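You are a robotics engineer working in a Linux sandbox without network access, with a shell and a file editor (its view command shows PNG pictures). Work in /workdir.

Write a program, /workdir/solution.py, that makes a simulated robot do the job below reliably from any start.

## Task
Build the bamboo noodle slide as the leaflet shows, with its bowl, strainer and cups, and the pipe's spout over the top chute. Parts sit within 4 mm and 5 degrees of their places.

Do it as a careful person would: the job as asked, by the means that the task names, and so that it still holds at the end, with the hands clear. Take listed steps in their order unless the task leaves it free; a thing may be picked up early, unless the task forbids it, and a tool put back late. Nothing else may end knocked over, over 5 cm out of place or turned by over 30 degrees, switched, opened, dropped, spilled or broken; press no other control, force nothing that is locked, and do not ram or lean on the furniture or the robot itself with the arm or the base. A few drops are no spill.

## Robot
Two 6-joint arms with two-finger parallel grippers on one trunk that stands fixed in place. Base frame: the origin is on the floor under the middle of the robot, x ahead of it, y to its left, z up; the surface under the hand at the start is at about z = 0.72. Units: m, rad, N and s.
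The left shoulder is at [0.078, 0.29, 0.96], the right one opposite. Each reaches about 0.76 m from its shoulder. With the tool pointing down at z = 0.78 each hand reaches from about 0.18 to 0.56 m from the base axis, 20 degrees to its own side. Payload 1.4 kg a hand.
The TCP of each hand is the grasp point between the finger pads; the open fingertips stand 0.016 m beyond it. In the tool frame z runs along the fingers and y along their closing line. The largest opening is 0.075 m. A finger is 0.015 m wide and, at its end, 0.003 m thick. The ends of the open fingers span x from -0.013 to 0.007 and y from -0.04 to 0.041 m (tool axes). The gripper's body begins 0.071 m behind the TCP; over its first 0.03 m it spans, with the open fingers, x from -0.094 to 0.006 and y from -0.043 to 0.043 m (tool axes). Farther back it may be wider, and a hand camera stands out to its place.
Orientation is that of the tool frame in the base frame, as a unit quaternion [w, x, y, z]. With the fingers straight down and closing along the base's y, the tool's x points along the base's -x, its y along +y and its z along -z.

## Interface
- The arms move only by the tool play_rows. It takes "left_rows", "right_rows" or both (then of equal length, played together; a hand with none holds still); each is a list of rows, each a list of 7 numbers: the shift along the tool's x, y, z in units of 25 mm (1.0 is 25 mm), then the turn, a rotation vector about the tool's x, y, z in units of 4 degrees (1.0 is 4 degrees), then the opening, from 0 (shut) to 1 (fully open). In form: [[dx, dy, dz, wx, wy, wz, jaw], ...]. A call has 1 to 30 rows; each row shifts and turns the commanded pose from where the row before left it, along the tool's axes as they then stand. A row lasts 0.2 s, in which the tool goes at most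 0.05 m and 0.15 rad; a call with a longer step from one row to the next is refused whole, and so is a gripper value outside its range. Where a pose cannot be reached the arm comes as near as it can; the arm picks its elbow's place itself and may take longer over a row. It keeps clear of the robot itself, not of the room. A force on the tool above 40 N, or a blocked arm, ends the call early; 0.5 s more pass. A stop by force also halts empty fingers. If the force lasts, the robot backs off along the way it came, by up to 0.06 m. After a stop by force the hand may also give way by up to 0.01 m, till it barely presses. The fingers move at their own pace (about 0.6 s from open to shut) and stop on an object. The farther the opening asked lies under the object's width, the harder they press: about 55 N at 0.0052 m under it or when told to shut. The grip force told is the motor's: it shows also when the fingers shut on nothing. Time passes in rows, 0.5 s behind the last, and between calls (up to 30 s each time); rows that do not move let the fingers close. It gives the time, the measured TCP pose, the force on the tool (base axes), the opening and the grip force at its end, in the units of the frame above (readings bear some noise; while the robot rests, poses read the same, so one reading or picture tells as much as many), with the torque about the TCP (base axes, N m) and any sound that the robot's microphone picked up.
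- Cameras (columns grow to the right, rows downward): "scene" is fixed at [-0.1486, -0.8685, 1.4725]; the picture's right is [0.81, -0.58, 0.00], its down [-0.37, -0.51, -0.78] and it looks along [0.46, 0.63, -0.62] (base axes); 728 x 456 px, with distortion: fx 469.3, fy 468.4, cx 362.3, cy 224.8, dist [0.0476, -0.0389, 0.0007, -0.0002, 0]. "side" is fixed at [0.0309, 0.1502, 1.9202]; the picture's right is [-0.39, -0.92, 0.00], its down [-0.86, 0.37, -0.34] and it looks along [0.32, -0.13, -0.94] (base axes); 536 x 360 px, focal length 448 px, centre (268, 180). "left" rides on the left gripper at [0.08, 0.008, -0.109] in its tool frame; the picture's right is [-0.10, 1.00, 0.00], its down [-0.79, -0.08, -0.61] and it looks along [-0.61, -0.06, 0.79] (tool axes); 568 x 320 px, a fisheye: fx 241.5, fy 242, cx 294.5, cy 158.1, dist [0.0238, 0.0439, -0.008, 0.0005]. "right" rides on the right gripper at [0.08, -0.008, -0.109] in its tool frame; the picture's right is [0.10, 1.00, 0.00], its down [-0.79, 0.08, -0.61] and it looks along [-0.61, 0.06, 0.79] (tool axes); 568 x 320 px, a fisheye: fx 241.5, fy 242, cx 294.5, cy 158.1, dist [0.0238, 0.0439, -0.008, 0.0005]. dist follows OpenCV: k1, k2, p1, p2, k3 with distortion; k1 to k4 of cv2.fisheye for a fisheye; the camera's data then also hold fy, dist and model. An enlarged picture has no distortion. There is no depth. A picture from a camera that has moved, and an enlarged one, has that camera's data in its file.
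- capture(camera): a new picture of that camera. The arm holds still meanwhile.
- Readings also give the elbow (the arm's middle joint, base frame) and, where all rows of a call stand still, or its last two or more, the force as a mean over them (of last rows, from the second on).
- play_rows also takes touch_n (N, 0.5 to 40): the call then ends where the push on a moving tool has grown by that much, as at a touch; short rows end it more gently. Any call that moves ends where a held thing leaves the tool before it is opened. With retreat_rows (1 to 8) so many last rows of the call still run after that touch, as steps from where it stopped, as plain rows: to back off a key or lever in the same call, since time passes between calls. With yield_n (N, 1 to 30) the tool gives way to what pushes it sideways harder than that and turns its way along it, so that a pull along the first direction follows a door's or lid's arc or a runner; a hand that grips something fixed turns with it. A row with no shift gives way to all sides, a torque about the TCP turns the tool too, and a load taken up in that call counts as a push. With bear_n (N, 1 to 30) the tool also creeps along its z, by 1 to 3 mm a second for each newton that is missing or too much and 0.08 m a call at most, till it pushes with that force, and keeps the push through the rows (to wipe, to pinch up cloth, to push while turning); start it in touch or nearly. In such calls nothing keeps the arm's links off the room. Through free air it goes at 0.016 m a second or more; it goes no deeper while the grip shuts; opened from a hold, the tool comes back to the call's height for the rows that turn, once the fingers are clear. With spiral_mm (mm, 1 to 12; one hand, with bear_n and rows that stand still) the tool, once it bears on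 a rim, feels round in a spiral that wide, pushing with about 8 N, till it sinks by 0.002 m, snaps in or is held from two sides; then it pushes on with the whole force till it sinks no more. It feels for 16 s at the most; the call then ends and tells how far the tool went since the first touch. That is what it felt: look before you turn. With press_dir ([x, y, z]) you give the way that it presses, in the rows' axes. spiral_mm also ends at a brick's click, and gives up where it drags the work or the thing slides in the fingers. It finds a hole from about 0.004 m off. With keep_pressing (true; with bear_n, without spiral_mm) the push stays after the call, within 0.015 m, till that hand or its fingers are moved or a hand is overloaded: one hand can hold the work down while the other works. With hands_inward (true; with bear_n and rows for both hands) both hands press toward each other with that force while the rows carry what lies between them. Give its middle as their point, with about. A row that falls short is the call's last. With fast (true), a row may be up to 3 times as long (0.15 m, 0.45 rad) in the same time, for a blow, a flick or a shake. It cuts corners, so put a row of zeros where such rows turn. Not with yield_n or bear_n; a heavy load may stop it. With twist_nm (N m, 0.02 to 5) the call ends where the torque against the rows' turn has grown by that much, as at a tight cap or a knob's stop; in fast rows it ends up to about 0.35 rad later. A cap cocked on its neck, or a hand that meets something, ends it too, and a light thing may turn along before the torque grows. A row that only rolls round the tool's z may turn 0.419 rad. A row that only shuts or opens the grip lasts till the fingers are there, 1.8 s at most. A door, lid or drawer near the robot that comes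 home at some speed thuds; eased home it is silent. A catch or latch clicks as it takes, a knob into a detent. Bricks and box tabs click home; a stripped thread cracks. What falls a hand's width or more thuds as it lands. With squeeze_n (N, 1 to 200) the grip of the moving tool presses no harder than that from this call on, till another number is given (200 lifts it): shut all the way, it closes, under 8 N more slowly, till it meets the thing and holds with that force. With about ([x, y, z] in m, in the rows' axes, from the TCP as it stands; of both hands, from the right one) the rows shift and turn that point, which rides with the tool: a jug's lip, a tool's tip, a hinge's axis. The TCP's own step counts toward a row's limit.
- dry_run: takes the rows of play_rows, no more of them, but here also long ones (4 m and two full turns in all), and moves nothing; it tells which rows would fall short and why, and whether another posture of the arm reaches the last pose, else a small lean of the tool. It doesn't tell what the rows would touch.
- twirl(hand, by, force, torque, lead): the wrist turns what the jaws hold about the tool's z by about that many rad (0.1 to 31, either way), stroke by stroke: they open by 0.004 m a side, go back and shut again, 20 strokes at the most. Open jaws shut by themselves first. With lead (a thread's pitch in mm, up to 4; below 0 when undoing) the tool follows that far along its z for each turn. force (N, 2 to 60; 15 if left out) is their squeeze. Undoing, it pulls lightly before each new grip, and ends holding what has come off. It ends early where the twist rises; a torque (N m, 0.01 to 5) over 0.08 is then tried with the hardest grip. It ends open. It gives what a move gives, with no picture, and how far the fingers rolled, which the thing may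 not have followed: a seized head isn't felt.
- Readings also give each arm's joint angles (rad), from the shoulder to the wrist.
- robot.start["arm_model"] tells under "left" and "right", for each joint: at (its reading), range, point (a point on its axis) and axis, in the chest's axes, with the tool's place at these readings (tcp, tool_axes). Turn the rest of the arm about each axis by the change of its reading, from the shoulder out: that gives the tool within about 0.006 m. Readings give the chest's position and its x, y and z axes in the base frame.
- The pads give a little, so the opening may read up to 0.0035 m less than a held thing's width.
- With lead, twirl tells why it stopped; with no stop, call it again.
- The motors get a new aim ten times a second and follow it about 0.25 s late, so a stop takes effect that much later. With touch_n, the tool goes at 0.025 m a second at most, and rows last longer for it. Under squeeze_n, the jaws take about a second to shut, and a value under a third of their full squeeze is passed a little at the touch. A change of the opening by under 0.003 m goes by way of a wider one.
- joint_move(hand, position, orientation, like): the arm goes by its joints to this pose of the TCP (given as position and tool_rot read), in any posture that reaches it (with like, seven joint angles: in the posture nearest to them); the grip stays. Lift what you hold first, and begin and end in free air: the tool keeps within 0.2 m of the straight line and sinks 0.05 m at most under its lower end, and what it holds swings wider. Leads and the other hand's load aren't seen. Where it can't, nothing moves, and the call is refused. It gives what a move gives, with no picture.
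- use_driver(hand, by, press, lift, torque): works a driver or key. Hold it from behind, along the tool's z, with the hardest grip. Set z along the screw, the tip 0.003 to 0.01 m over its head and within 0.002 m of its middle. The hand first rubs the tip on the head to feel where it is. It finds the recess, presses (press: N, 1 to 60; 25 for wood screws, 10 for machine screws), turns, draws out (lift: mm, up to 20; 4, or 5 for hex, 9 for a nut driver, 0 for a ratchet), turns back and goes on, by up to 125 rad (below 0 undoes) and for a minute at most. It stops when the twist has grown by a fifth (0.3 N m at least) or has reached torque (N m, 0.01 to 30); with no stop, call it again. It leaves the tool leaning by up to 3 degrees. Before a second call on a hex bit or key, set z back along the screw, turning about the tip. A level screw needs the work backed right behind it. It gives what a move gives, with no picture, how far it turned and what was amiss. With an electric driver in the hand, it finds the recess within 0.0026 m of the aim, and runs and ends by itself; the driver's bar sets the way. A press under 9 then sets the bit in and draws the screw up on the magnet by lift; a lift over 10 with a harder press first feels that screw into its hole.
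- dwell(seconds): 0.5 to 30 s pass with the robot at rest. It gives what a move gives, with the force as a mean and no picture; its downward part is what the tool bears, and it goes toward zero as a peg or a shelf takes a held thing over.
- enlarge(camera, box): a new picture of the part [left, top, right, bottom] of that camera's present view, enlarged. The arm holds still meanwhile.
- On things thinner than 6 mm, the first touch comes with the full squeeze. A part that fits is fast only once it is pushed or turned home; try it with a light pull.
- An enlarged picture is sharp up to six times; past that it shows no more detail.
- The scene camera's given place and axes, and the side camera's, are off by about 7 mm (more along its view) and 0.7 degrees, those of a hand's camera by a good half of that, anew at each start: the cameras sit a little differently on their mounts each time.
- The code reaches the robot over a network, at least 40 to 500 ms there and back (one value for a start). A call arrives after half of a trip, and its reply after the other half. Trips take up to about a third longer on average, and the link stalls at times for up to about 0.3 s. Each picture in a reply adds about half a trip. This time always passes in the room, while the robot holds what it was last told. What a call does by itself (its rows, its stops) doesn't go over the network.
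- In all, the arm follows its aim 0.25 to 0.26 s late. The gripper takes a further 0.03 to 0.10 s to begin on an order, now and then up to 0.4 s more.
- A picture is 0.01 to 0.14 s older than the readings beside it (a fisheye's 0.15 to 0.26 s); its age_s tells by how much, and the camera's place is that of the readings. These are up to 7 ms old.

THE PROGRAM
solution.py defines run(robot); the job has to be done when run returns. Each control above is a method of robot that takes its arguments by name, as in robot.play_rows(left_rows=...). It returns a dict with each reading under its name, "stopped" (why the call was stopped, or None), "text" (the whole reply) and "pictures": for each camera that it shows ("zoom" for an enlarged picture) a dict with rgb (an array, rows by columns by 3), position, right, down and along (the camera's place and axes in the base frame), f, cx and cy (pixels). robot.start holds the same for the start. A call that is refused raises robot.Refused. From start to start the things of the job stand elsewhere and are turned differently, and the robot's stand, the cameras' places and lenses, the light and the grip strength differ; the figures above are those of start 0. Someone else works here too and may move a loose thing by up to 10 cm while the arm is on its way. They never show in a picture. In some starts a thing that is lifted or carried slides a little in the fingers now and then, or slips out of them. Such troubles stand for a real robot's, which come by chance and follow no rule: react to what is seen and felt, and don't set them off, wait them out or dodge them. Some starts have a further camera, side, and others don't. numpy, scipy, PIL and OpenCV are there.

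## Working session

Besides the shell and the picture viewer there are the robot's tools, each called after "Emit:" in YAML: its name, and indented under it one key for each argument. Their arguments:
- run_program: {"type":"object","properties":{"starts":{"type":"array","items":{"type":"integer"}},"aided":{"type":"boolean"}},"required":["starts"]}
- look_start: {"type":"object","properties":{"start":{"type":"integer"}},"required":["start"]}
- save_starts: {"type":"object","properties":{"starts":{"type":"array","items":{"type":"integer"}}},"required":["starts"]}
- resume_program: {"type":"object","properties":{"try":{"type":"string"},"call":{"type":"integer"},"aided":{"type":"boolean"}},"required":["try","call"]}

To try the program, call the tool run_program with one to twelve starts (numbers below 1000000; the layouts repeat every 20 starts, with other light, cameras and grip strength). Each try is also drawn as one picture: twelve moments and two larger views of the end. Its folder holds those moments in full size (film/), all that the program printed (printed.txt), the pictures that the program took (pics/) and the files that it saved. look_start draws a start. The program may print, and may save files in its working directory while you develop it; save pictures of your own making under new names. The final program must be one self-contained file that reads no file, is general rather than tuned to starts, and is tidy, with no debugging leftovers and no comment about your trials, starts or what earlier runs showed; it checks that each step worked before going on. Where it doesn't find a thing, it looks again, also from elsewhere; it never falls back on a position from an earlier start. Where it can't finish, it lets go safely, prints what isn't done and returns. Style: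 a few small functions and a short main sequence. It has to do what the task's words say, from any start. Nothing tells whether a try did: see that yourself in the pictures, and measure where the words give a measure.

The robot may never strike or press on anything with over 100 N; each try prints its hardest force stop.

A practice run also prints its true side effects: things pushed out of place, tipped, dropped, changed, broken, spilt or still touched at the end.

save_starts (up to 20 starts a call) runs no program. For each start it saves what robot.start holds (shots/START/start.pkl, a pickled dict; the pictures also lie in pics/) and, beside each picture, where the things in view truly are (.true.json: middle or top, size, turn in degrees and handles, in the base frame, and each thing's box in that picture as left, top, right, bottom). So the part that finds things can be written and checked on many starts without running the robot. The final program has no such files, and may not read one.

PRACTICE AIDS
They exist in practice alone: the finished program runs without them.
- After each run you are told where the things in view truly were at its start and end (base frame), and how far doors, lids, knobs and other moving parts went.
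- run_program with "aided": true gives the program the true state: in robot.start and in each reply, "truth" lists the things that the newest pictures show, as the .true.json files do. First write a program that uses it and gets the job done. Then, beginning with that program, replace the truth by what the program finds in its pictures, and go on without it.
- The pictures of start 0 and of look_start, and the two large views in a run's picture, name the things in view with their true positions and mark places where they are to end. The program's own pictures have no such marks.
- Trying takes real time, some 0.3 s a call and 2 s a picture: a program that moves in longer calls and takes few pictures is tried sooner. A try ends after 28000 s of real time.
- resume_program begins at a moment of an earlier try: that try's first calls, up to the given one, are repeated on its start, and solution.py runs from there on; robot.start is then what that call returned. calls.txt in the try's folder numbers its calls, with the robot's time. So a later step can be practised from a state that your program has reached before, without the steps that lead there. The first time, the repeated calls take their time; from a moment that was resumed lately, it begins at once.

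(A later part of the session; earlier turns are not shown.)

```bash
cd /workdir; cat src/p1_geom.py src/p2_mesh.py src/p3_shapes.py
```

```text
"""Builds the bamboo noodle slide in the order that its leaflet shows.

Every part has a model. Pictures are matched against the models' edges, which gives the places
of the parts, the true place of each camera, and how a part sits in the hand.
"""
import collections
import contextlib
import functools
import itertools

import cv2
import numpy as np
from scipy.linalg import block_diag
from scipy.ndimage import binary_dilation, binary_opening
from scipy.spatial import Delaunay, cKDTree
from scipy.spatial.transform import Rotation

# ---------------------------------------------------------------- frames

X, Y, Z = np.eye(3)
inv, norm = np.linalg.inv, np.linalg.norm


def shift(x=0.0, y=0.0, z=0.0):
    T = np.zeros(np.broadcast(x, y, z).shape + (4, 4)) + np.eye(4)
    T[..., 0, 3], T[..., 1, 3], T[..., 2, 3] = x, y, z
    return T


def turn(axis, angle):
    """Frames turned about the x (0), y (1) or z (2) axis."""
    angle = np.asarray(angle, float)
    T = np.zeros(angle.shape + (4, 4))
    i, j = (axis + 1) % 3, (axis + 2) % 3
    T[..., 3, 3] = T[..., axis, axis] = 1
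    T[..., i, i] = T[..., j, j] = np.cos(angle)
    T[..., j, i] = np.sin(angle)
    T[..., i, j] = -np.sin(angle)
    return T


def frame(six):
    """Frames, each of a shift and a rotation vector."""
    six = np.array(six, float)
    T = np.zeros(six.shape[:-1] + (4, 4))
    T[..., :3, :3] = Rotation.from_rotvec(six[..., 3:]).as_matrix()
    T[..., :3, 3], T[..., 3, 3] = six[..., :3], 1
    return T


def unframe(T):
    return np.concatenate([T[..., :3, 3], Rotation.from_matrix(T[..., :3, :3]).as_rotvec()], -1)


def apply(T, points):
    return np.asarray(points) @ np.swapaxes(T[..., :3, :3], -1, -2) + (T[:3, 3] if T.ndim == 2 else T[..., None, :3, 3])


def unit(v):
    return v / np.maximum(norm(v, axis=-1, keepdims=True), 1e-12)


def yaw_of(T):
    return np.arctan2(T[1, 0] - T[0, 1], T[0, 0] + T[1, 1])


def wrap(angle):
    return (angle + np.pi) % (2 * np.pi) - np.pi


# ---------------------------------------------------------------- the arms' kinematics

SIDE = {"left": 1.0, "right": -1.0}
JOINT_LOW = np.array([-2.583, -1.536, 0.035, -1.536, 0.035, -2.059])
JOINT_HIGH = np.array([3.019, 2.059, 3.054, 1.536, 3.107, 2.059])


def links(hand, q):
    """Frames of the six links; the last is the tool's."""
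    q, s = np.asarray(q, float), -SIDE[hand]
    a = shift(0.06, -0.3 * s, 0.96) @ turn(2, s * q[..., 0])
    b = a @ shift(0.02) @ turn(1, q[..., 1])
    c = b @ shift(z=0.264) @ turn(1, q[..., 2])
    d = c @ shift(-0.06, 0, 0.245) @ turn(1, q[..., 3])
    e = d @ shift(z=0.074) @ turn(0, s * (q[..., 4] - np.pi / 2))
    return a, b, c, d, e, e @ turn(2, s * q[..., 5]) @ shift(0.044, 0, 0.1663)


def forward(hand, q):
    return links(hand, q)[-1]


def inverse(hand, T):
    """Joint angles for tool frames; NaN where the arm is too short."""
    s, R = -SIDE[hand], T[..., :3, :3]
    wrist = T[..., :3, 3] - 0.044 * R[..., 0] - 0.1663 * R[..., 2] - [0.06, -0.3 * s, 0.96]
    swing = np.arctan2(wrist[..., 1], wrist[..., 0])
    M = turn(2, -swing)[..., :3, :3] @ R
    pitch = np.arctan2(M[..., 0, 2], M[..., 2, 2]) % (2 * np.pi)
    r = np.hypot(wrist[..., 0], wrist[..., 1]) - 0.02 - 0.074 * np.sin(pitch)
    z = wrist[..., 2] - 0.074 * np.cos(pitch)
    upper, fore = 0.264, np.hypot(0.06, 0.245)
    with np.errstate(invalid="ignore"):
        bend = np.arccos((r * r + z * z - upper ** 2 - fore ** 2) / (2 * upper * fore))
    shoulder = np.arctan2(r, z) - np.arctan2(fore * np.sin(bend), upper + fore * np.cos(bend))
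    elbow = bend + np.arctan2(0.06, 0.245)
    return np.stack([s * swing, shoulder, elbow, pitch - shoulder - elbow,
                     np.pi / 2 - s * np.arcsin(np.clip(M[..., 1, 2], -1, 1)),
                     s * np.arctan2(M[..., 1, 0], M[..., 1, 1])], -1)


# ---------------------------------------------------------------- meshes

class Mesh:
    """Quads with a colour each. Flat ones lie under everything else and are drawn first."""

    def __init__(self, grids):
        """grids: (points[rows, columns, 3], a colour for each strip between rows, flat)."""
        quads = [np.stack([g[:-1, :-1], g[:-1, 1:], g[1:, 1:], g[1:, :-1]], 2).reshape(-1, 4, 3) for g, _, _ in grids]
        self.grids, self.quads = grids, np.concatenate(quads)
        self.colour = np.concatenate([np.repeat(np.array(c, float), g.shape[1] - 1, 0) for g, c, _ in grids])
        self.flat = np.concatenate([np.full(len(q), flat) for q, (_, _, flat) in zip(quads, grids)])
        self.normal = unit(np.cross(self.quads[:, 2] - self.quads[:, 0], self.quads[:, 3] - self.quads[:, 1]))
        self.centre = self.quads.mean(1)
        self._find_edges()

    def _find_edges(self):
        ends = np.stack([self.quads, np.roll(self.quads, -1, 1)], 2).reshape(-1, 2, 3)
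        faces = {}
        for k in np.flatnonzero(norm(ends[:, 0] - ends[:, 1], axis=1) > 1e-6):
            faces.setdefault(tuple(np.round(ends[k].sum(0) * 2e5 + 0.123).astype(int)), []).append(k)
        pairs = np.array([(v[0], v[-1]) for v in faces.values()])
        self.edge_index, self.edges, self.sides = pairs[:, 0], ends[pairs[:, 0]], pairs // 4
        a, b = self.sides.T
        self.marked = ((a == b) | ((self.normal[a] * self.normal[b]).sum(1) < 0.8)
                       | (self.colour[a] != self.colour[b]).any(1))

    @functools.cache
    def cloud(self, spacing):
        """Points on the surface, about that far apart."""
        u, v = np.mgrid[0:1:6j, 0:1:6j].reshape(2, -1)
        points = (np.c_[(1 - u) * (1 - v), u * (1 - v), u * v, (1 - u) * v] @ self.quads).reshape(-1, 3)
        return points[np.unique(np.round(points / spacing), axis=0, return_index=True)[1]]


def lathe(profile, at=np.eye(4), sides=24, flat=False):
    """A turned shape. profile: (radius mm, height mm, colour up to the next point), solid on its left."""
    rows, colours = [], []
    for (r0, z0, colour), (r1, z1, _) in zip(profile, profile[1:]):
        pieces = int(np.hypot(r1 - r0, z1 - z0) / 14) + 1
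        rows += list(np.linspace((r0, z0), (r1, z1), pieces, endpoint=False))
        colours += [colour] * pieces
    r, z = np.array(rows + [profile[-1][:2]]).T[:, :, None] / 1000
    angle = np.linspace(0, 2 * np.pi, sides + 1)
    return [(apply(at, np.stack([r * np.cos(angle), r * np.sin(angle), z + 0 * angle], -1)), colours, flat)]


def sheet(corners, colour, step, flat):
    """A quad, its corners counter-clockwise as seen from outside, cut into small ones."""
    a, b, c, d = np.array(corners, float)
    columns, rows = (int(norm(e - a) / step + 1e-6) + 2 for e in (b, d))
    return [(np.linspace(np.linspace(a, b, columns), np.linspace(d, c, columns), rows), [colour] * (rows - 1), flat)]


def stack(levels, colour, step=0.0207, flat=False):
    """The solid through rectangles, each given as (z, x from, x to, y from, y to) in mm, from below."""
    rings = [np.array([(a, c, z), (b, c, z), (b, d, z), (a, d, z)]) / 1000 for z, a, b, c, d in levels]
    walls = [[low[i - 1], low[i], high[i], high[i - 1]] for low, high in zip(rings, rings[1:]) for i in range(4)]
    return sum((sheet(face, colour, step, flat) for face in walls + [rings[-1], rings[0][::-1]]), [])


# ---------------------------------------------------------------- the kit (its measures are in mm)

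TABLE = 0.72
GREY, WHITE, BLACK = (190, 190, 190), (195, 195, 195), (60, 60, 60)
WOOD, PALE, CREAM, BROWN, WICKER = (135, 98, 80), (205, 183, 150), (265, 245, 205), (115, 83, 66), (110, 92, 62)
GREEN, NODE, PITH, GLAZE = (122, 145, 82), (65, 88, 48), (190, 177, 136), (76, 90, 122)
BANDS = {"red": (162, 64, 58), "yellow": (200, 160, 57), "blue": (57, 75, 138), "pipe": (185, 182, 180)}
LENGTHS = {"red": 44, "yellow": 94, "blue": 144, "pipe": 236}
DECKS = {"base": (400, 216, 19), "holder": (104, 220, 14)}
# Of two sockets, the first is under the closed end of their chute.
SOCKETS = {"red": [(-76.3, -54), (53.7, -54)], "yellow": [(97.8, 65.1), (-13.6, -1.7)],
           "blue": [(-109.1, 75.7), (20.9, 75.7)], "pipe": [(-175.9, 75.7)]}
RINGS = {"cup": [(-165, -72.1), (-165, -2.1)], "bowl": [(142.4, -51)]}
HOLDER_SOCKETS = [(x, y) for x in (-29, 29) for y in (-87, -29, 29, 87)][:-1]
CHUTE_FEET = (-85, 45)
CHUTE_AXIS = shift(z=0.0465) @ turn(1, np.radians(5))
STRAINER_SEAT = 0.016
# Height, then back and front edge, then inner and outer face, in the tool's frame.
FINGER = np.array([(-58, -94, 5, 4, 25), (-46, -92, 4, 4, 25), (-28, -50, 4, 3, 17.8),
                   (-12, -33, 4.8, 1.5, 9.5), (4, -15.6, 5.9, 0, 4.8), (16, -4.4, 6.2, 0, 2.7)])


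def dim(colour, share):
    return tuple(share * c for c in colour)


def spot(xy, z=0.0):
    return shift(xy[0] / 1000, xy[1] / 1000, z / 1000)


def ring(xy, outer, inner, foot, top, colour):
    return lathe([(outer, foot, colour), (outer, top, colour), (inner, top, dim(colour, 0.75)), (inner, foot, None)], spot(xy))


def base_shape():
    grids = stack([(2, -200, 200, -108, 108), (17, -200, 200, -108, 108), (19, -198, 198, -106, 106)], WOOD, flat=True)
    for kind, colour in BANDS.items():
        for xy in SOCKETS[kind]:
            grids += lathe([(18, 19, colour), (18, 35, colour), (13.9, 35, colour), (12.4, 33.5, dim(colour, 0.5)),
                            (12.4, 19, dim(WOOD, 0.3)), (0, 19, None)], spot(xy))
    for kind, outer in (("cup", 27.1), ("bowl", 38.1)):
        for xy in RINGS[kind]:
            grids += ring(xy, outer, outer - 4.7, 19, 24, PALE)
    return grids


def holder_shape():
    deck = stack([(0, -52, 52, -110, 110), (14, -52, 52, -110, 110)], dim(PALE, 0.8), flat=True)
    return sum((ring(xy, 18, 13.5, 14, 28, dim(PALE, 0.9)) for xy in HOLDER_SOCKETS), deck)


def cane_shape(kind):
    top = LENGTHS[kind]
    profile = [(0, 0, GREEN), (10.4, 0, GREEN), (12, 3.5, GREEN), (12, 22, BANDS[kind]), (12, 36, GREEN)]
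    for z in range(70, top - 10, 55):
        profile += [(12, z - 2, NODE), (12, z + 2, GREEN)]
    if kind != "pipe":
        return lathe(profile + [(12, top, GREEN), (6, top, CREAM), (6, top + 9, CREAM), (4, top + 11.5, CREAM), (0, top + 11.5, None)])
    return lathe(profile + [(12, top, GREEN), (0, top, None)]) + spout_shape()


def spout_shape():
    return lathe([(6.6, 9, CREAM), (6.6, 57.7, CREAM), (0, 57.7, None)], shift(z=0.2235) @ turn(1, np.radians(99)), 16)


def cup_shape():
    return lathe([(0, 0, WHITE), (21.2, 0, WHITE), (24.7, 36, BANDS["blue"]), (25.2, 42, WHITE), (26, 50, dim(WHITE, 1.1)),
                  (22.9, 50, dim(WHITE, 0.67)), (18.1, 5, dim(WHITE, 0.4)), (0, 5, None)], sides=32)


def bowl_shape():
    return lathe([(0, 0, GLAZE), (32.5, 0, GLAZE), (32.5, 7, GLAZE), (41, 9, GLAZE), (49, 42, GLAZE),
                  (46, 42, (155, 166, 176)), (28.5, 4.5, (140, 148, 156)), (0, 4.5, None)], sides=32)


def strainer_shape():
    return lathe([(0, 0, WICKER), (28.6, 0, WICKER), (36.4, 12, WICKER), (43.2, 26, PALE), (50, 26, PALE), (50, 34, dim(CREAM, 0.92)),
                  (39.6, 34, dim(PALE, 0.8)), (39.6, 26.5, WICKER), (32.4, 14, WICKER), (26.6, 3, WICKER), (0, 3, None)], sides=32)


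def chute_shape():
    """A sloping half pipe on two feet, closed at its upper end."""
    angle, rim = np.linspace(0, np.pi, 13), dim(CREAM, 0.92)

    def arc(radius, x, depth=1):
        return apply(CHUTE_AXIS, np.c_[x + 0 * angle, -radius * np.cos(angle), -depth * radius * np.sin(angle)] / 1000)

    xs = np.r_[np.linspace(-125, -10.8, 9), np.linspace(-9.2, 125, 10)]
    outer, inner = np.array([arc(23, x) for x in xs]), np.array([arc(19, max(x, -120.4)) for x in xs])
    skin = [*outer, *inner[::-1], arc(19, -120.4, 0), arc(23, -125, 0), outer[0]]
    grids = [(np.array(skin), [GREEN] * 8 + [NODE] + [GREEN] * 9 + [rim] + [PITH] * 18 + [dim(PITH, 0.9), rim, rim], False),
             (np.array([outer[:, 0], inner[:, 0]]), [rim], False), (np.array([inner[:, -1], outer[:, -1]]), [rim], False)]
    for x in CHUTE_FEET:
        grids += lathe([(7, 8, dim(BROWN, 0.4)), (7, 0, BROWN), (15.6, 0, BROWN), (15.6, 26.5 - 0.0875 * x, None)], spot((x, 0)))
    return grids


def leaflet_shape():
    """The sheet as it leans on its stand, with a patch for its title and for each figure."""
    patches = [(-197, 4, 270, 289, dim(GREY, 0.9))]
    for row, column in np.ndindex(3, 4):
        dark = (row, column) in ((0, 2), (0, 3), (2, 0))
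        patches.append((100 * column - 193, 100 * column - 107, 88 * row + 16, 88 * row + 58, (130, 112, 95) if dark else (195, 183, 170)))
    grids = stack([(-2, -210, 210, 0, 297), (0, -210, 210, 0, 297)], dim(WHITE, 1.35), 0.025, flat=True)
    for *edges, colour in patches:
        grids += stack([(0, *edges), (0.5, *edges)], colour, 0.05)
    return [(apply(shift(z=0.004) @ turn(0, np.radians(60)), points), *rest) for points, *rest in grids]


SHAPES = {"leaflet": leaflet_shape, "base": base_shape, "holder": holder_shape, "cup": cup_shape, "bowl": bowl_shape, "strainer": strainer_shape,
          "chute": chute_shape, "spout": spout_shape, **{kind: functools.partial(cane_shape, kind) for kind in LENGTHS}}
MESHES = {kind: Mesh(shape()) for kind, shape in SHAPES.items()}
ROUND = ("cup", "bowl", "strainer", "red", "yellow", "blue")

# ---------------------------------------------------------------- the robot's shape

# Link, the two ends in that link's frame (mm), radius (mm), colour.
LIMBS = [(1, (0, 0, 20), (0, 0, 264), 42, WHITE), (2, (-60, 0, 10), (-60, 0, 245), 38, WHITE),
         (3, (0, 0, 0), (0, 0, 74), 36, BLACK), (3, (0, 0, 74), (-56, 0, 74), 38, BLACK),
         (5, (-44, 0, -170), (-44, 0, -100), 32, BLACK), (5, (-20, 0, -118), (75, 0, -118), 10, BLACK),
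         (5, (86, -8, -118), (86, 8, -118), 19, BLACK)]
SLAB = (-0.085, -0.435, 0.80), (0.165, 0.435, 0.862)


def limb_mesh(a, b, radius, colour):
    along = np.subtract(b, a)
    axes = Rotation.align_vectors(along, Z)[0].as_rotvec()
    end, reach = norm(along), 0.7 * radius
    return Mesh(lathe([(0, -reach, colour), (radius, -reach, colour), (radius, end + reach, colour), (0, end + reach, None)],
                      frame([*np.divide(a, 1000), *axes]), 10))


@functools.cache
def hand_mesh(gap_mm):
    """The two fingers at that opening."""
    grids = []
    for side in (1, -1):
        levels = [(z, back, front, *sorted(side * (gap_mm / 2 + np.array(faces)))) for z, back, front, *faces in FINGER]
        grids += stack(levels, BLACK, 1)
    return Mesh(grids)


@functools.cache
def hand_balls(gap_mm):
    """Balls that fill the fingers and their rack, as rows of x, y, z and radius in the tool's frame."""
    balls = [(x, y, -69, 14) for x in np.linspace(-83, -5, 5) for y in np.linspace(-50, 50, 6)]
    for z in (14, 9, 3, -4, -12, -21, -30, -39, -48):
        back, front, inner, outer = (np.interp(z, FINGER[:, 0], column) for column in FINGER.T[1:])
        radius = max(2.5, (outer - inner) / 2)
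        for x in np.linspace(back + radius, front - radius, int((front - back) / (radius + 3.5)) + 1):
            balls += [(x, side * (gap_mm / 2 + inner + radius), z, radius) for side in (1, -1)]
    return np.array(balls) / 1000


LIMB_MESHES = [(limb[0], limb_mesh(*limb[1:])) for limb in LIMBS]
LIMB_MESHES.append((5, Mesh(stack([(-82, -94, 6, -50, 50), (-56, -94, 8, -55, 55)], BLACK, 0.03))))
LIMB_BALLS = [(link, np.linspace((*a, radius), (*b, radius), int(norm(np.subtract(b, a)) / radius) + 2) / 1000)
              for link, a, b, radius, _ in LIMBS]
```

```bash
cd /workdir; cat src/p4_view.py src/p5_belief.py src/p6_arm.py
```

```text
# ---------------------------------------------------------------- pictures

TONES = np.array([[1, -1, 0], [0.5, 0.5, -1], [0.2, 0.2, 0.2]], np.float32)
Solid = collections.namedtuple("Solid", "mesh pose")


def tones(rgb):
    """Two hues and a brightness whose differences depend on neither exposure nor colour cast."""
    return np.log(np.asarray(rgb, np.float32) + 12) @ TONES.T


def camera_frame(picture):
    T = shift(*picture["position"])
    T[:3, :3] = Rotation.from_matrix(np.array([picture[k] for k in ("right", "down", "along")]).T).as_matrix()
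    return T


def blurred(image, sigma):
    return cv2.GaussianBlur(np.asarray(image, np.float32), (0, 0), sigma)


def sample(image, pixels):
    flat = np.asarray(pixels, np.float32).reshape(len(pixels), -1, 2)
    found = cv2.remap(image, flat, None, cv2.INTER_LINEAR, borderMode=cv2.BORDER_REPLICATE)
    return found.reshape(pixels.shape[:-1] + found.shape[2:])


class View:
    """A picture, the frame of its camera, and the limbs of the robot that may hide things in it."""

    def __init__(self, picture, pose, blockers=()):
        self.picture, self.pose, self.blockers = picture, pose, list(blockers)
        self.size = np.array(picture["rgb"].shape[1::-1])
        self.focal = np.array([picture["f"], picture.get("fy", picture["f"])])
        self.middle = np.array([picture["cx"], picture["cy"]])
        self.fisheye = picture.get("model") == "fisheye"
        self.rgb = blurred(picture["rgb"], 0.7)

    def pixels(self, P):
        """Pixels of points given in the camera's frame."""
        k = np.asarray(self.picture.get("dist", np.zeros(5)))
        if self.fisheye:
            r = np.maximum(np.hypot(P[..., :1], P[..., 1:2]), 1e-9)
            angle = np.minimum(np.arctan2(r, P[..., 2:]), 1.7)
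            p = P[..., :2] / r * angle * np.polyval([*k[3::-1], 1], angle ** 2)
        else:
            p = P[..., :2] / np.maximum(P[..., 2:], 1e-3)
            if np.any(k):
                r2 = np.minimum(p[..., :1] ** 2 + p[..., 1:] ** 2, 1.2)
                p = p * (np.polyval([k[4], k[1], k[0], 1], r2) + 2 * (p @ k[[3, 2]])[..., None]) + r2 * k[[3, 2]]
        return p * self.focal + self.middle

    def project(self, points):
        return self.pixels(apply(inv(self.pose), points))

    def shows(self, pixels, border=3):
        inside = ((pixels >= border) & (pixels < self.size - 1 - border)).all(-1)
        return inside & (norm((pixels - self.middle) / self.focal, axis=-1) < 1.1) if self.fisheye else inside


class Sketch:
    """What a view should show of some solids, face by face."""

    def __init__(self, view, solids):
        self.view, self.solids = view, [Solid(s.mesh, s.pose) for s in [*solids, *view.blockers]]
        self.frames = [inv(view.pose) @ s.pose for s in self.solids]
        meshes = [s.mesh for s in self.solids]
        quads = np.concatenate([apply(T, m.quads) for T, m in zip(self.frames, meshes)])
        self.normal = np.concatenate([m.normal @ T[:3, :3].T for T, m in zip(self.frames, meshes)])
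        light = 0.8 + 0.2 * self.normal @ view.pose[2, :3]
        self.colour = np.vstack([np.concatenate([m.colour for m in meshes]) * light[:, None], GREY])
        self.owner = np.r_[np.repeat(np.arange(len(meshes)), [len(m.quads) for m in meshes]), -1]
        centre, corners = quads.mean(1), view.pixels(quads)
        self.offset = (centre * self.normal).sum(1)
        self.front = self.offset < 0
        shown = np.flatnonzero(self.front & (quads[..., 2] > 0.015).all(1)
                               & (corners.max(1) > 0).all(1) & (corners.min(1) < view.size).all(1))
        self.flat = np.r_[np.concatenate([m.flat for m in meshes]), True]
        depth = norm(centre, axis=1) + 10 * self.flat[:-1]
        corners = np.round(np.clip(corners, -3e4, 3e4) * 8).astype(np.int32)
        self.faces = np.full(view.size[::-1], -1, np.int32)
        for face in shown[np.argsort(-depth[shown])]:
            cv2.fillConvexPoly(self.faces, corners[face], int(face), 8, 3)

    def face_at(self, pixels):
        u, v = np.moveaxis(np.clip(np.round(pixels), 0, self.view.size - 1).astype(int), -1, 0)
        return self.faces[v, u]

    def clear_to(self, seen, face):
        """Whether these faces leave those points (in the camera's frame) in sight."""
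        behind = self.offset[face] - (self.normal[face] * seen).sum(-1)
        return (face < 0) | (behind < 0.0015 + 2.2 * norm(seen, axis=-1) / self.view.focal[0])

    def edges(self, index, most=300):
        """Points on a solid's visible edges, the edges' normals in the picture, and the step in tone across."""
        view, mesh, T = self.view, self.solids[index].mesh, self.frames[index]
        a, b = self.front[self.owner[:-1] == index][mesh.sides].T
        ends = mesh.edges[(a != b) | (a & mesh.marked)]
        ends = ends[(apply(T, ends)[..., 2] > 0.015).all(1)]
        along = np.diff(view.pixels(apply(T, ends)), axis=1)[:, 0]
        lengths = np.minimum(norm(along, axis=1), 300)
        marks = np.arange(1.5, lengths.sum() - 1, 3)
        k = np.searchsorted(np.cumsum(lengths), marks)
        points = ends[k, 1] + ((np.cumsum(lengths)[k] - marks) / lengths[k])[:, None] * (ends[k, 0] - ends[k, 1])
        seen, normals = apply(T, points), unit(along[k]) @ [[0, 1], [-1, 0]]
        pixels = view.pixels(seen)
        before, on, after = faces = np.array([self.face_at(pixels + d * normals) for d in (-1.6, 0, 1.6)])
        step = tones(self.colour[after]) - tones(self.colour[before])
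        good = np.flatnonzero(view.shows(pixels) & ((self.owner[before] == index) | (self.owner[after] == index))
                              & self.clear_to(seen, faces).all(0) & (norm(step, axis=1) > 0.06))
        good = good[np.linspace(0, len(good) - 1, min(most, len(good))).astype(int)]
        return points[good], normals[good], step[good]


def likeness(found, expected):
    """How well steps in tone match the expected ones: 0 to 1."""
    size = norm(expected, axis=-1)
    along = np.maximum((found * expected).sum(-1) / size, 0)
    return along ** 3 / (((found * found).sum(-1) + 1e-6) * (along + 0.3 * size + 0.02))


def match_edges(view, pixels, normals, steps, reach):
    """The offset of the best matching edge near each point, and how well it matches."""
    stride = max(0.5, reach / 12)
    offsets = np.arange(-np.ceil(reach / stride) - 1, np.ceil(reach / stride) + 2) * stride
    line = pixels[:, None] + offsets[:, None] * normals[:, None]
    ahead, behind = (sample(view.rgb, line + s * max(1.3, stride) * normals[:, None]) for s in (1, -1))
    like = likeness(tones(ahead) - tones(behind), steps[:, None])
    sharp = np.where(like > 0.02, norm(ahead - behind, axis=-1), 0)
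    before, here, after = sharp[:, :-2], sharp[:, 1:-1], sharp[:, 2:]
    merit = like[:, 1:-1] * ((here >= before) & (here > after))
    best = np.arange(len(merit)), (merit * np.exp(-(offsets[1:-1] / reach) ** 2)).argmax(1)
    fine = 0.5 * (before - after)[best] / np.minimum((before + after - 2 * here)[best], -1e-9)
    return offsets[1:-1][best[1]] + np.clip(fine, -0.5, 0.5) * stride, merit[best]


class Outline:
    """A solid's edges in one view, to be laid on the picture's by a small change of the solid's frame T."""

    def __init__(self, view, T, spread, points, normals, steps):
        self.view, self.T, self.spread = view, T, spread
        self.points, self.normals, self.steps = points, normals, steps
        self.per_mm = view.focal[0] / norm(T[:3, 3]) / 1000

    def pixels(self, change, every=1):
        return self.view.pixels(apply(self.T @ frame(change), self.points[::every]))

    def slopes(self, change):
        pixels = self.pixels(change + np.eye(7, 6, -1) * 1e-5)
        return pixels[0], (pixels[1:] - pixels[0]) / 1e-5

    def slide(self):
        """Tries all likely shifts across the picture. Gives the best change, and how far edges may still be off."""
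        slopes = self.slopes(np.zeros(6))[1]
        moves = slopes.mean(1)
        scatter = moves.T @ self.spread @ moves + 0.5 * np.eye(2)
        gain = self.spread @ moves @ inv(scatter)
        stride = max(1.3, 0.3 * np.sqrt(np.linalg.eigvalsh(scatter)[1]))
        grid = np.mgrid[-12:13, -12:13].reshape(2, -1).T * stride
        odds = (grid @ inv(scatter) * grid).sum(1)
        changes, every = grid[odds < 13] @ gain.T, len(self.points) // 120 + 1
        image, pixels = tones(blurred(self.view.rgb, 0.5 * stride)), self.pixels(changes, every)
        across = stride * self.normals[::every]
        like = likeness(sample(image, pixels + across) - sample(image, pixels - across), self.steps[::every])
        slopes = (slopes * self.normals).sum(-1)
        left = (slopes * ((self.spread - gain @ moves.T @ self.spread) @ slopes)).sum(0).mean()
        return changes[(like.mean(1) * (1 - odds[odds < 13] / 90)).argmax()], min(2 * np.sqrt(left) + stride, 24)

    def fit(self):
        """Gives the share of edges found, the frame's change, and the picture's evidence as normal equations."""
        change, reach = self.slide()
        last = max(1.6, 0.8 * self.per_mm)
        for reach in np.geomspace(max(reach, 1.5 * last), last, 5 + int(reach > 3 * last) * 2):
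            pixels, slopes = self.slopes(change)
            slopes = (slopes * self.normals).sum(-1)
            offsets, merit = match_edges(self.view, pixels, self.normals, self.steps, reach)
            offsets, trust = offsets + change @ slopes, np.minimum(merit / 0.4, 1) ** 2
            trust = trust * min(1, 40 / (trust.sum() + 1e-9)) / (0.5 + 0.2 * self.per_mm) ** 2
            for _ in range(4):
                weighted = slopes * trust / (1 + (3 * (offsets - change @ slopes) / reach) ** 2)
                H, h = weighted @ slopes.T, weighted @ offsets
                change = np.linalg.solve(np.eye(6) + self.spread @ H, self.spread @ h)
        found = np.mean(np.minimum(merit / 0.25, 1) * (np.abs(offsets - change @ slopes) < 0.6 * last))
        soften = inv(np.eye(6) + H @ self.model_error())
        return found, change, soften @ H, soften @ h

    def model_error(self):
        """What no number of edge points can beat, since the model is a little off."""
        share, ray = 0.0003 / norm(self.points.std(0)), inv(self.T)[:3, 3]
        return block_diag(0.00015 ** 2 * np.eye(3) + np.outer(ray, ray) * share ** 2, (0.6 * share) ** 2 * np.eye(3))


# ---------------------------------------------------------------- what is known, and how well

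def spread_of(across, up, tilt, yaw):
    """Standard deviations of a frame, from mm and degrees."""
    return np.r_[np.array([across, across, up]) / 1000, np.radians([tilt, tilt, yaw])]


class Belief:
    """One Kalman filter over all that is unsure: the arms' errors, the cameras and the things."""

    def __init__(self):
        self.x, self.P = np.zeros(0), np.zeros((0, 0))

    def add(self, spread):
        self.x, self.P = np.r_[self.x, np.zeros(6)], block_diag(self.P, np.diag(np.square(spread)))
        return slice(len(self.x) - 6, len(self.x))

    def loosen(self, slot, spread, keep=1.0):
        self.x[slot] *= keep
        self.P[slot] *= keep
        self.P[:, slot] *= keep
        self.P[slot, slot] += np.diag(np.square(spread))

    def between(self, a, b, point=np.zeros(3)):
        """The frame of b, moved to one of its points, as seen from a; and its slopes by the state."""
        states = self.x + np.eye(len(self.x) + 1, len(self.x), -1) * 1e-5
        T = inv(a.at(states)) @ b.at(states) @ shift(*point)
        return T[0], unframe(inv(T[0]) @ T[1:]).T / 1e-5

    def absorb(self, J, H, h):
        gain = self.P @ J.T @ inv(np.eye(6) + H @ J @ self.P @ J.T)
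        self.x = self.x + gain @ h
        self.P = self.P - gain @ H @ J @ self.P
        self.P = (self.P + self.P.T) / 2


class Thing:
    """A camera or a part, whose frame is estimated: at rest in the room, or riding on a carrier (an arm's tool or the base)."""

    def __init__(self, belief, kind, pose=None, spread=None, carrier=None):
        self.belief, self.kind, self.mesh = belief, kind, MESHES.get(kind)
        self.slot, self.lost = belief.add(np.zeros(6)), pose is None
        if pose is not None:
            self.put(pose, spread, carrier)

    def put(self, pose, spread, carrier=None):
        """The spread is about the tool's point if an arm carries the thing, and else about the thing's own origin."""
        local = inv(carrier.pose) @ pose if carrier else pose
        self.carrier, self.anchor = carrier, np.eye(4) if isinstance(carrier, Arm) else shift(*local[:3, 3])
        self.offset = inv(self.anchor) @ local
        self.belief.loosen(self.slot, spread, keep=0)

    def loosen(self, spread):
        self.belief.loosen(self.slot, spread)

    def at(self, x):
        local = self.anchor @ frame(x[..., self.slot]) @ self.offset
        return self.carrier.at(x) @ local if self.carrier else local

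    @property
    def pose(self):
        return self.at(self.belief.x)


# ---------------------------------------------------------------- the arms

ROW_UNITS = np.repeat([0.025, np.radians(4)], 3)
FULL_GAP = 0.075
# A joint moves once its command leads it by about this much; its link then trails the reading by a share of that.
FRICTION = np.array([5, 23, 18, 18, 10, 12]) / 1000
TRAIL = np.array([0.9, 0.15, 0.12, 0.3, 0.25, 0.8])
PLAY = np.array([1.5, 1.5, 2, 4, 3.5, 6]) / 1000


class Setback(Exception):
    """A step did not work out; it may be tried again."""


def row_lengths(hand, path):
    """How much of the longest allowed row each step of a path of joint angles takes."""
    frames = forward(hand, path)
    steps = unframe(inv(frames[:-1]) @ frames[1:])
    return np.maximum(norm(steps[:, :3], axis=1) / 0.05, norm(steps[:, 3:], axis=1) / 0.15)


def along(path, lengths, marks):
    ends = np.r_[0, np.cumsum(lengths + 1e-9)]
    return np.stack([np.interp(marks, ends, joint) for joint in np.transpose(path)], -1)


class Arm:
    """Moves an arm by where its links truly are, which the filter learns from the pictures."""

    def __init__(self, robot, belief, hand):
        self.robot, self.belief, self.hand, self.held = robot, belief, hand, None
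        self.offsets, self.play = belief.add([0.015, 0.025, 0.025, 0.045, 0.035, 0.035]), belief.add(PLAY)
        self.trail, self.stand = belief.add(0.3 * TRAIL + 0.05), belief.add(spread_of(10, 6, 0.6, 0.6))
        self.shoulder = shift(0.06, 0.3 * SIDE[hand], 0.96)
        self.sense, self.leads, self.opening = np.zeros(6), np.array([FRICTION, FRICTION]), FULL_GAP
        self.read(robot.start)
        self.command = inverse(hand, self.told)

    def read(self, reply):
        self.reading = np.delete(reply[self.hand + "_joint angles"], 2)
        self.gap, self.force = reply[self.hand + "_finger_gap"], np.array(reply[self.hand + "_contact_force"])
        self.told = shift(*reply[self.hand + "_position"])
        self.told[:3, :3] = Rotation.from_quat(np.roll(reply[self.hand + "_tool_rot"], -1)).as_matrix()

    def error(self, x, lead):
        """What a link's true angle has beyond its reading."""
        lead = np.clip(lead, -1.6 * FRICTION, 1.6 * FRICTION)
        return x[..., self.offsets] + x[..., self.play] - (TRAIL + x[..., self.trail]) * lead

    def joints(self, x=None):
        return self.reading + self.error(self.belief.x if x is None else x, self.command - self.reading)

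    def base(self, x=None):
        return self.shoulder @ frame((self.belief.x if x is None else x)[..., self.stand]) @ inv(self.shoulder)

    def at(self, x):
        return self.base(x) @ forward(self.hand, self.joints(x))

    @property
    def pose(self):
        return self.at(self.belief.x)

    @property
    def mesh(self):
        return hand_mesh(round(self.gap * 2000) / 2)

    def limbs(self):
        frames = self.base() @ np.array(links(self.hand, self.joints()))
        return [Solid(mesh, frames[link]) for link, mesh in LIMB_MESHES]

    def solve(self, poses):
        return inverse(self.hand, inv(self.base()) @ poses)

    def slack(self, q):
        """How far true joint angles keep from the joints' ends, and from a stretched elbow."""
        q = q - self.belief.x[self.offsets]
        room = np.minimum(np.minimum(q - JOINT_LOW, JOINT_HIGH - q) - [0, 0, 0.35, 0, 0.3, 0], 1).min(-1)
        return np.nan_to_num(room, nan=-1)

    def send(self, commands):
        """Plays commanded joint angles, one set a row, in more rows where a step is too long."""
        path = [self.command]
        for command in np.clip(commands, JOINT_LOW + 0.005, JOINT_HIGH - 0.005):
            pieces = int(row_lengths(self.hand, [path[-1], command])[0] / 0.93) + 1
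            path += list(np.linspace(path[-1], command, pieces + 1)[1:])
        frames = forward(self.hand, path)
        rows = np.c_[unframe(inv(frames[:-1]) @ frames[1:]) / ROW_UNITS, np.full(len(path) - 1, self.opening / FULL_GAP)]
        keep = np.exp(-np.ptp(path, axis=0).max() / 0.3) * 0.95
        self.belief.loosen(self.play, PLAY * np.sqrt(1 - keep ** 2), keep)
        for first in range(0, len(rows), 30):
            reply = self.robot.play_rows(**{self.hand + "_rows": rows[first:first + 30].tolist()})
            self.command = path[min(first + 30, len(rows))]
            self.read(reply)
            trouble = reply["stopped"] or next((key for key in reply if "out of reach" in key), None)
            if trouble:
                self.recover()
                raise Setback(f"the {self.hand} arm was stopped: {trouble}")

    def recover(self):
        """After a stop it is unknown what the arm was last told, so it is told to stay where it is."""
        self.command, self.sense = inverse(self.hand, self.told), np.zeros(6)
        quaternion = np.roll(Rotation.from_matrix(self.told[:3, :3]).as_quat(), 1)
        with contextlib.suppress(self.robot.Refused):
            self.read(self.robot.joint_move(hand=self.hand, position=self.told[:3, 3].tolist(), orientation=quaternion.tolist(),
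                                            like=np.insert(self.reading, 2, 0).tolist()))

    def follow(self, path):
        """Takes the links through these true angles, one set a row, leading each joint by its friction."""
        commands = []
        for before, after in zip([self.joints(), *path], path):
            self.sense = np.clip(self.sense + (after - before) / 0.0015, -1, 1)
            lead = self.sense * np.where(self.sense > 0, *self.leads)
            commands.append(after - self.error(self.belief.x, lead) + lead)
        self.send(commands)

    def travel(self, corners, pace=0.8):
        """Goes through some sets of joint angles, starting and ending gently."""
        corners = [self.joints(), *corners]
        path = np.concatenate([np.linspace(a, b, 16) for a, b in zip(corners, corners[1:])])
        lengths = np.maximum(row_lengths(self.hand, path), np.abs(np.diff(path, axis=0)).max(1) / 0.15)
        speeds = np.arange(1, 200)
        speeds = next(v for v in (np.minimum(np.minimum(speeds[:n], speeds[:n][::-1] - 0.6) / 4, 1) * pace for n in speeds)
                      if v.sum() >= lengths.sum())
        self.follow(along(path, lengths, np.r_[np.cumsum(speeds) / speeds.sum(), 1] * lengths.sum()))

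    def glide(self, goal, step=0.006, free=True):
        """Goes straight to a pose nearby, in rows no longer than step; in free air it learns what lead the joints need."""
        start = self.pose
        way = unframe(inv(start) @ goal)
        rows = int(max(norm(way[:3]), 0.15 * norm(way[3:])) / step) + 1
        shares = np.r_[np.arange(1, rows), rows - 0.4, rows - 0.1, rows][:, None] / rows
        path = self.solve(start @ frame(shares * way))
        if self.slack(path[-1]) < -0.03 or np.isnan(path).any():
            raise Setback(f"the {self.hand} arm does not reach there")
        self.follow(path)
        if free:
            lead = np.clip(self.sense * (self.command - self.reading), 0.4 * FRICTION, 2 * FRICTION)
            self.leads += 0.6 * (lead - self.leads) * [self.sense > 0.99, self.sense < -0.99]

    def settle(self, goal, point, within=0.0007):
        """Glides to a pose in free air and corrects till a point (in the tool's frame) is where it should be."""
        for _ in range(4):
            self.glide(goal)
            if norm((apply(self.pose, point) - apply(goal, point)) * [1, 1, 0.4]) < within:
                break

    def grip(self, opening):
        self.opening = float(np.clip(opening, 0, FULL_GAP))
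        self.send([self.command])
```

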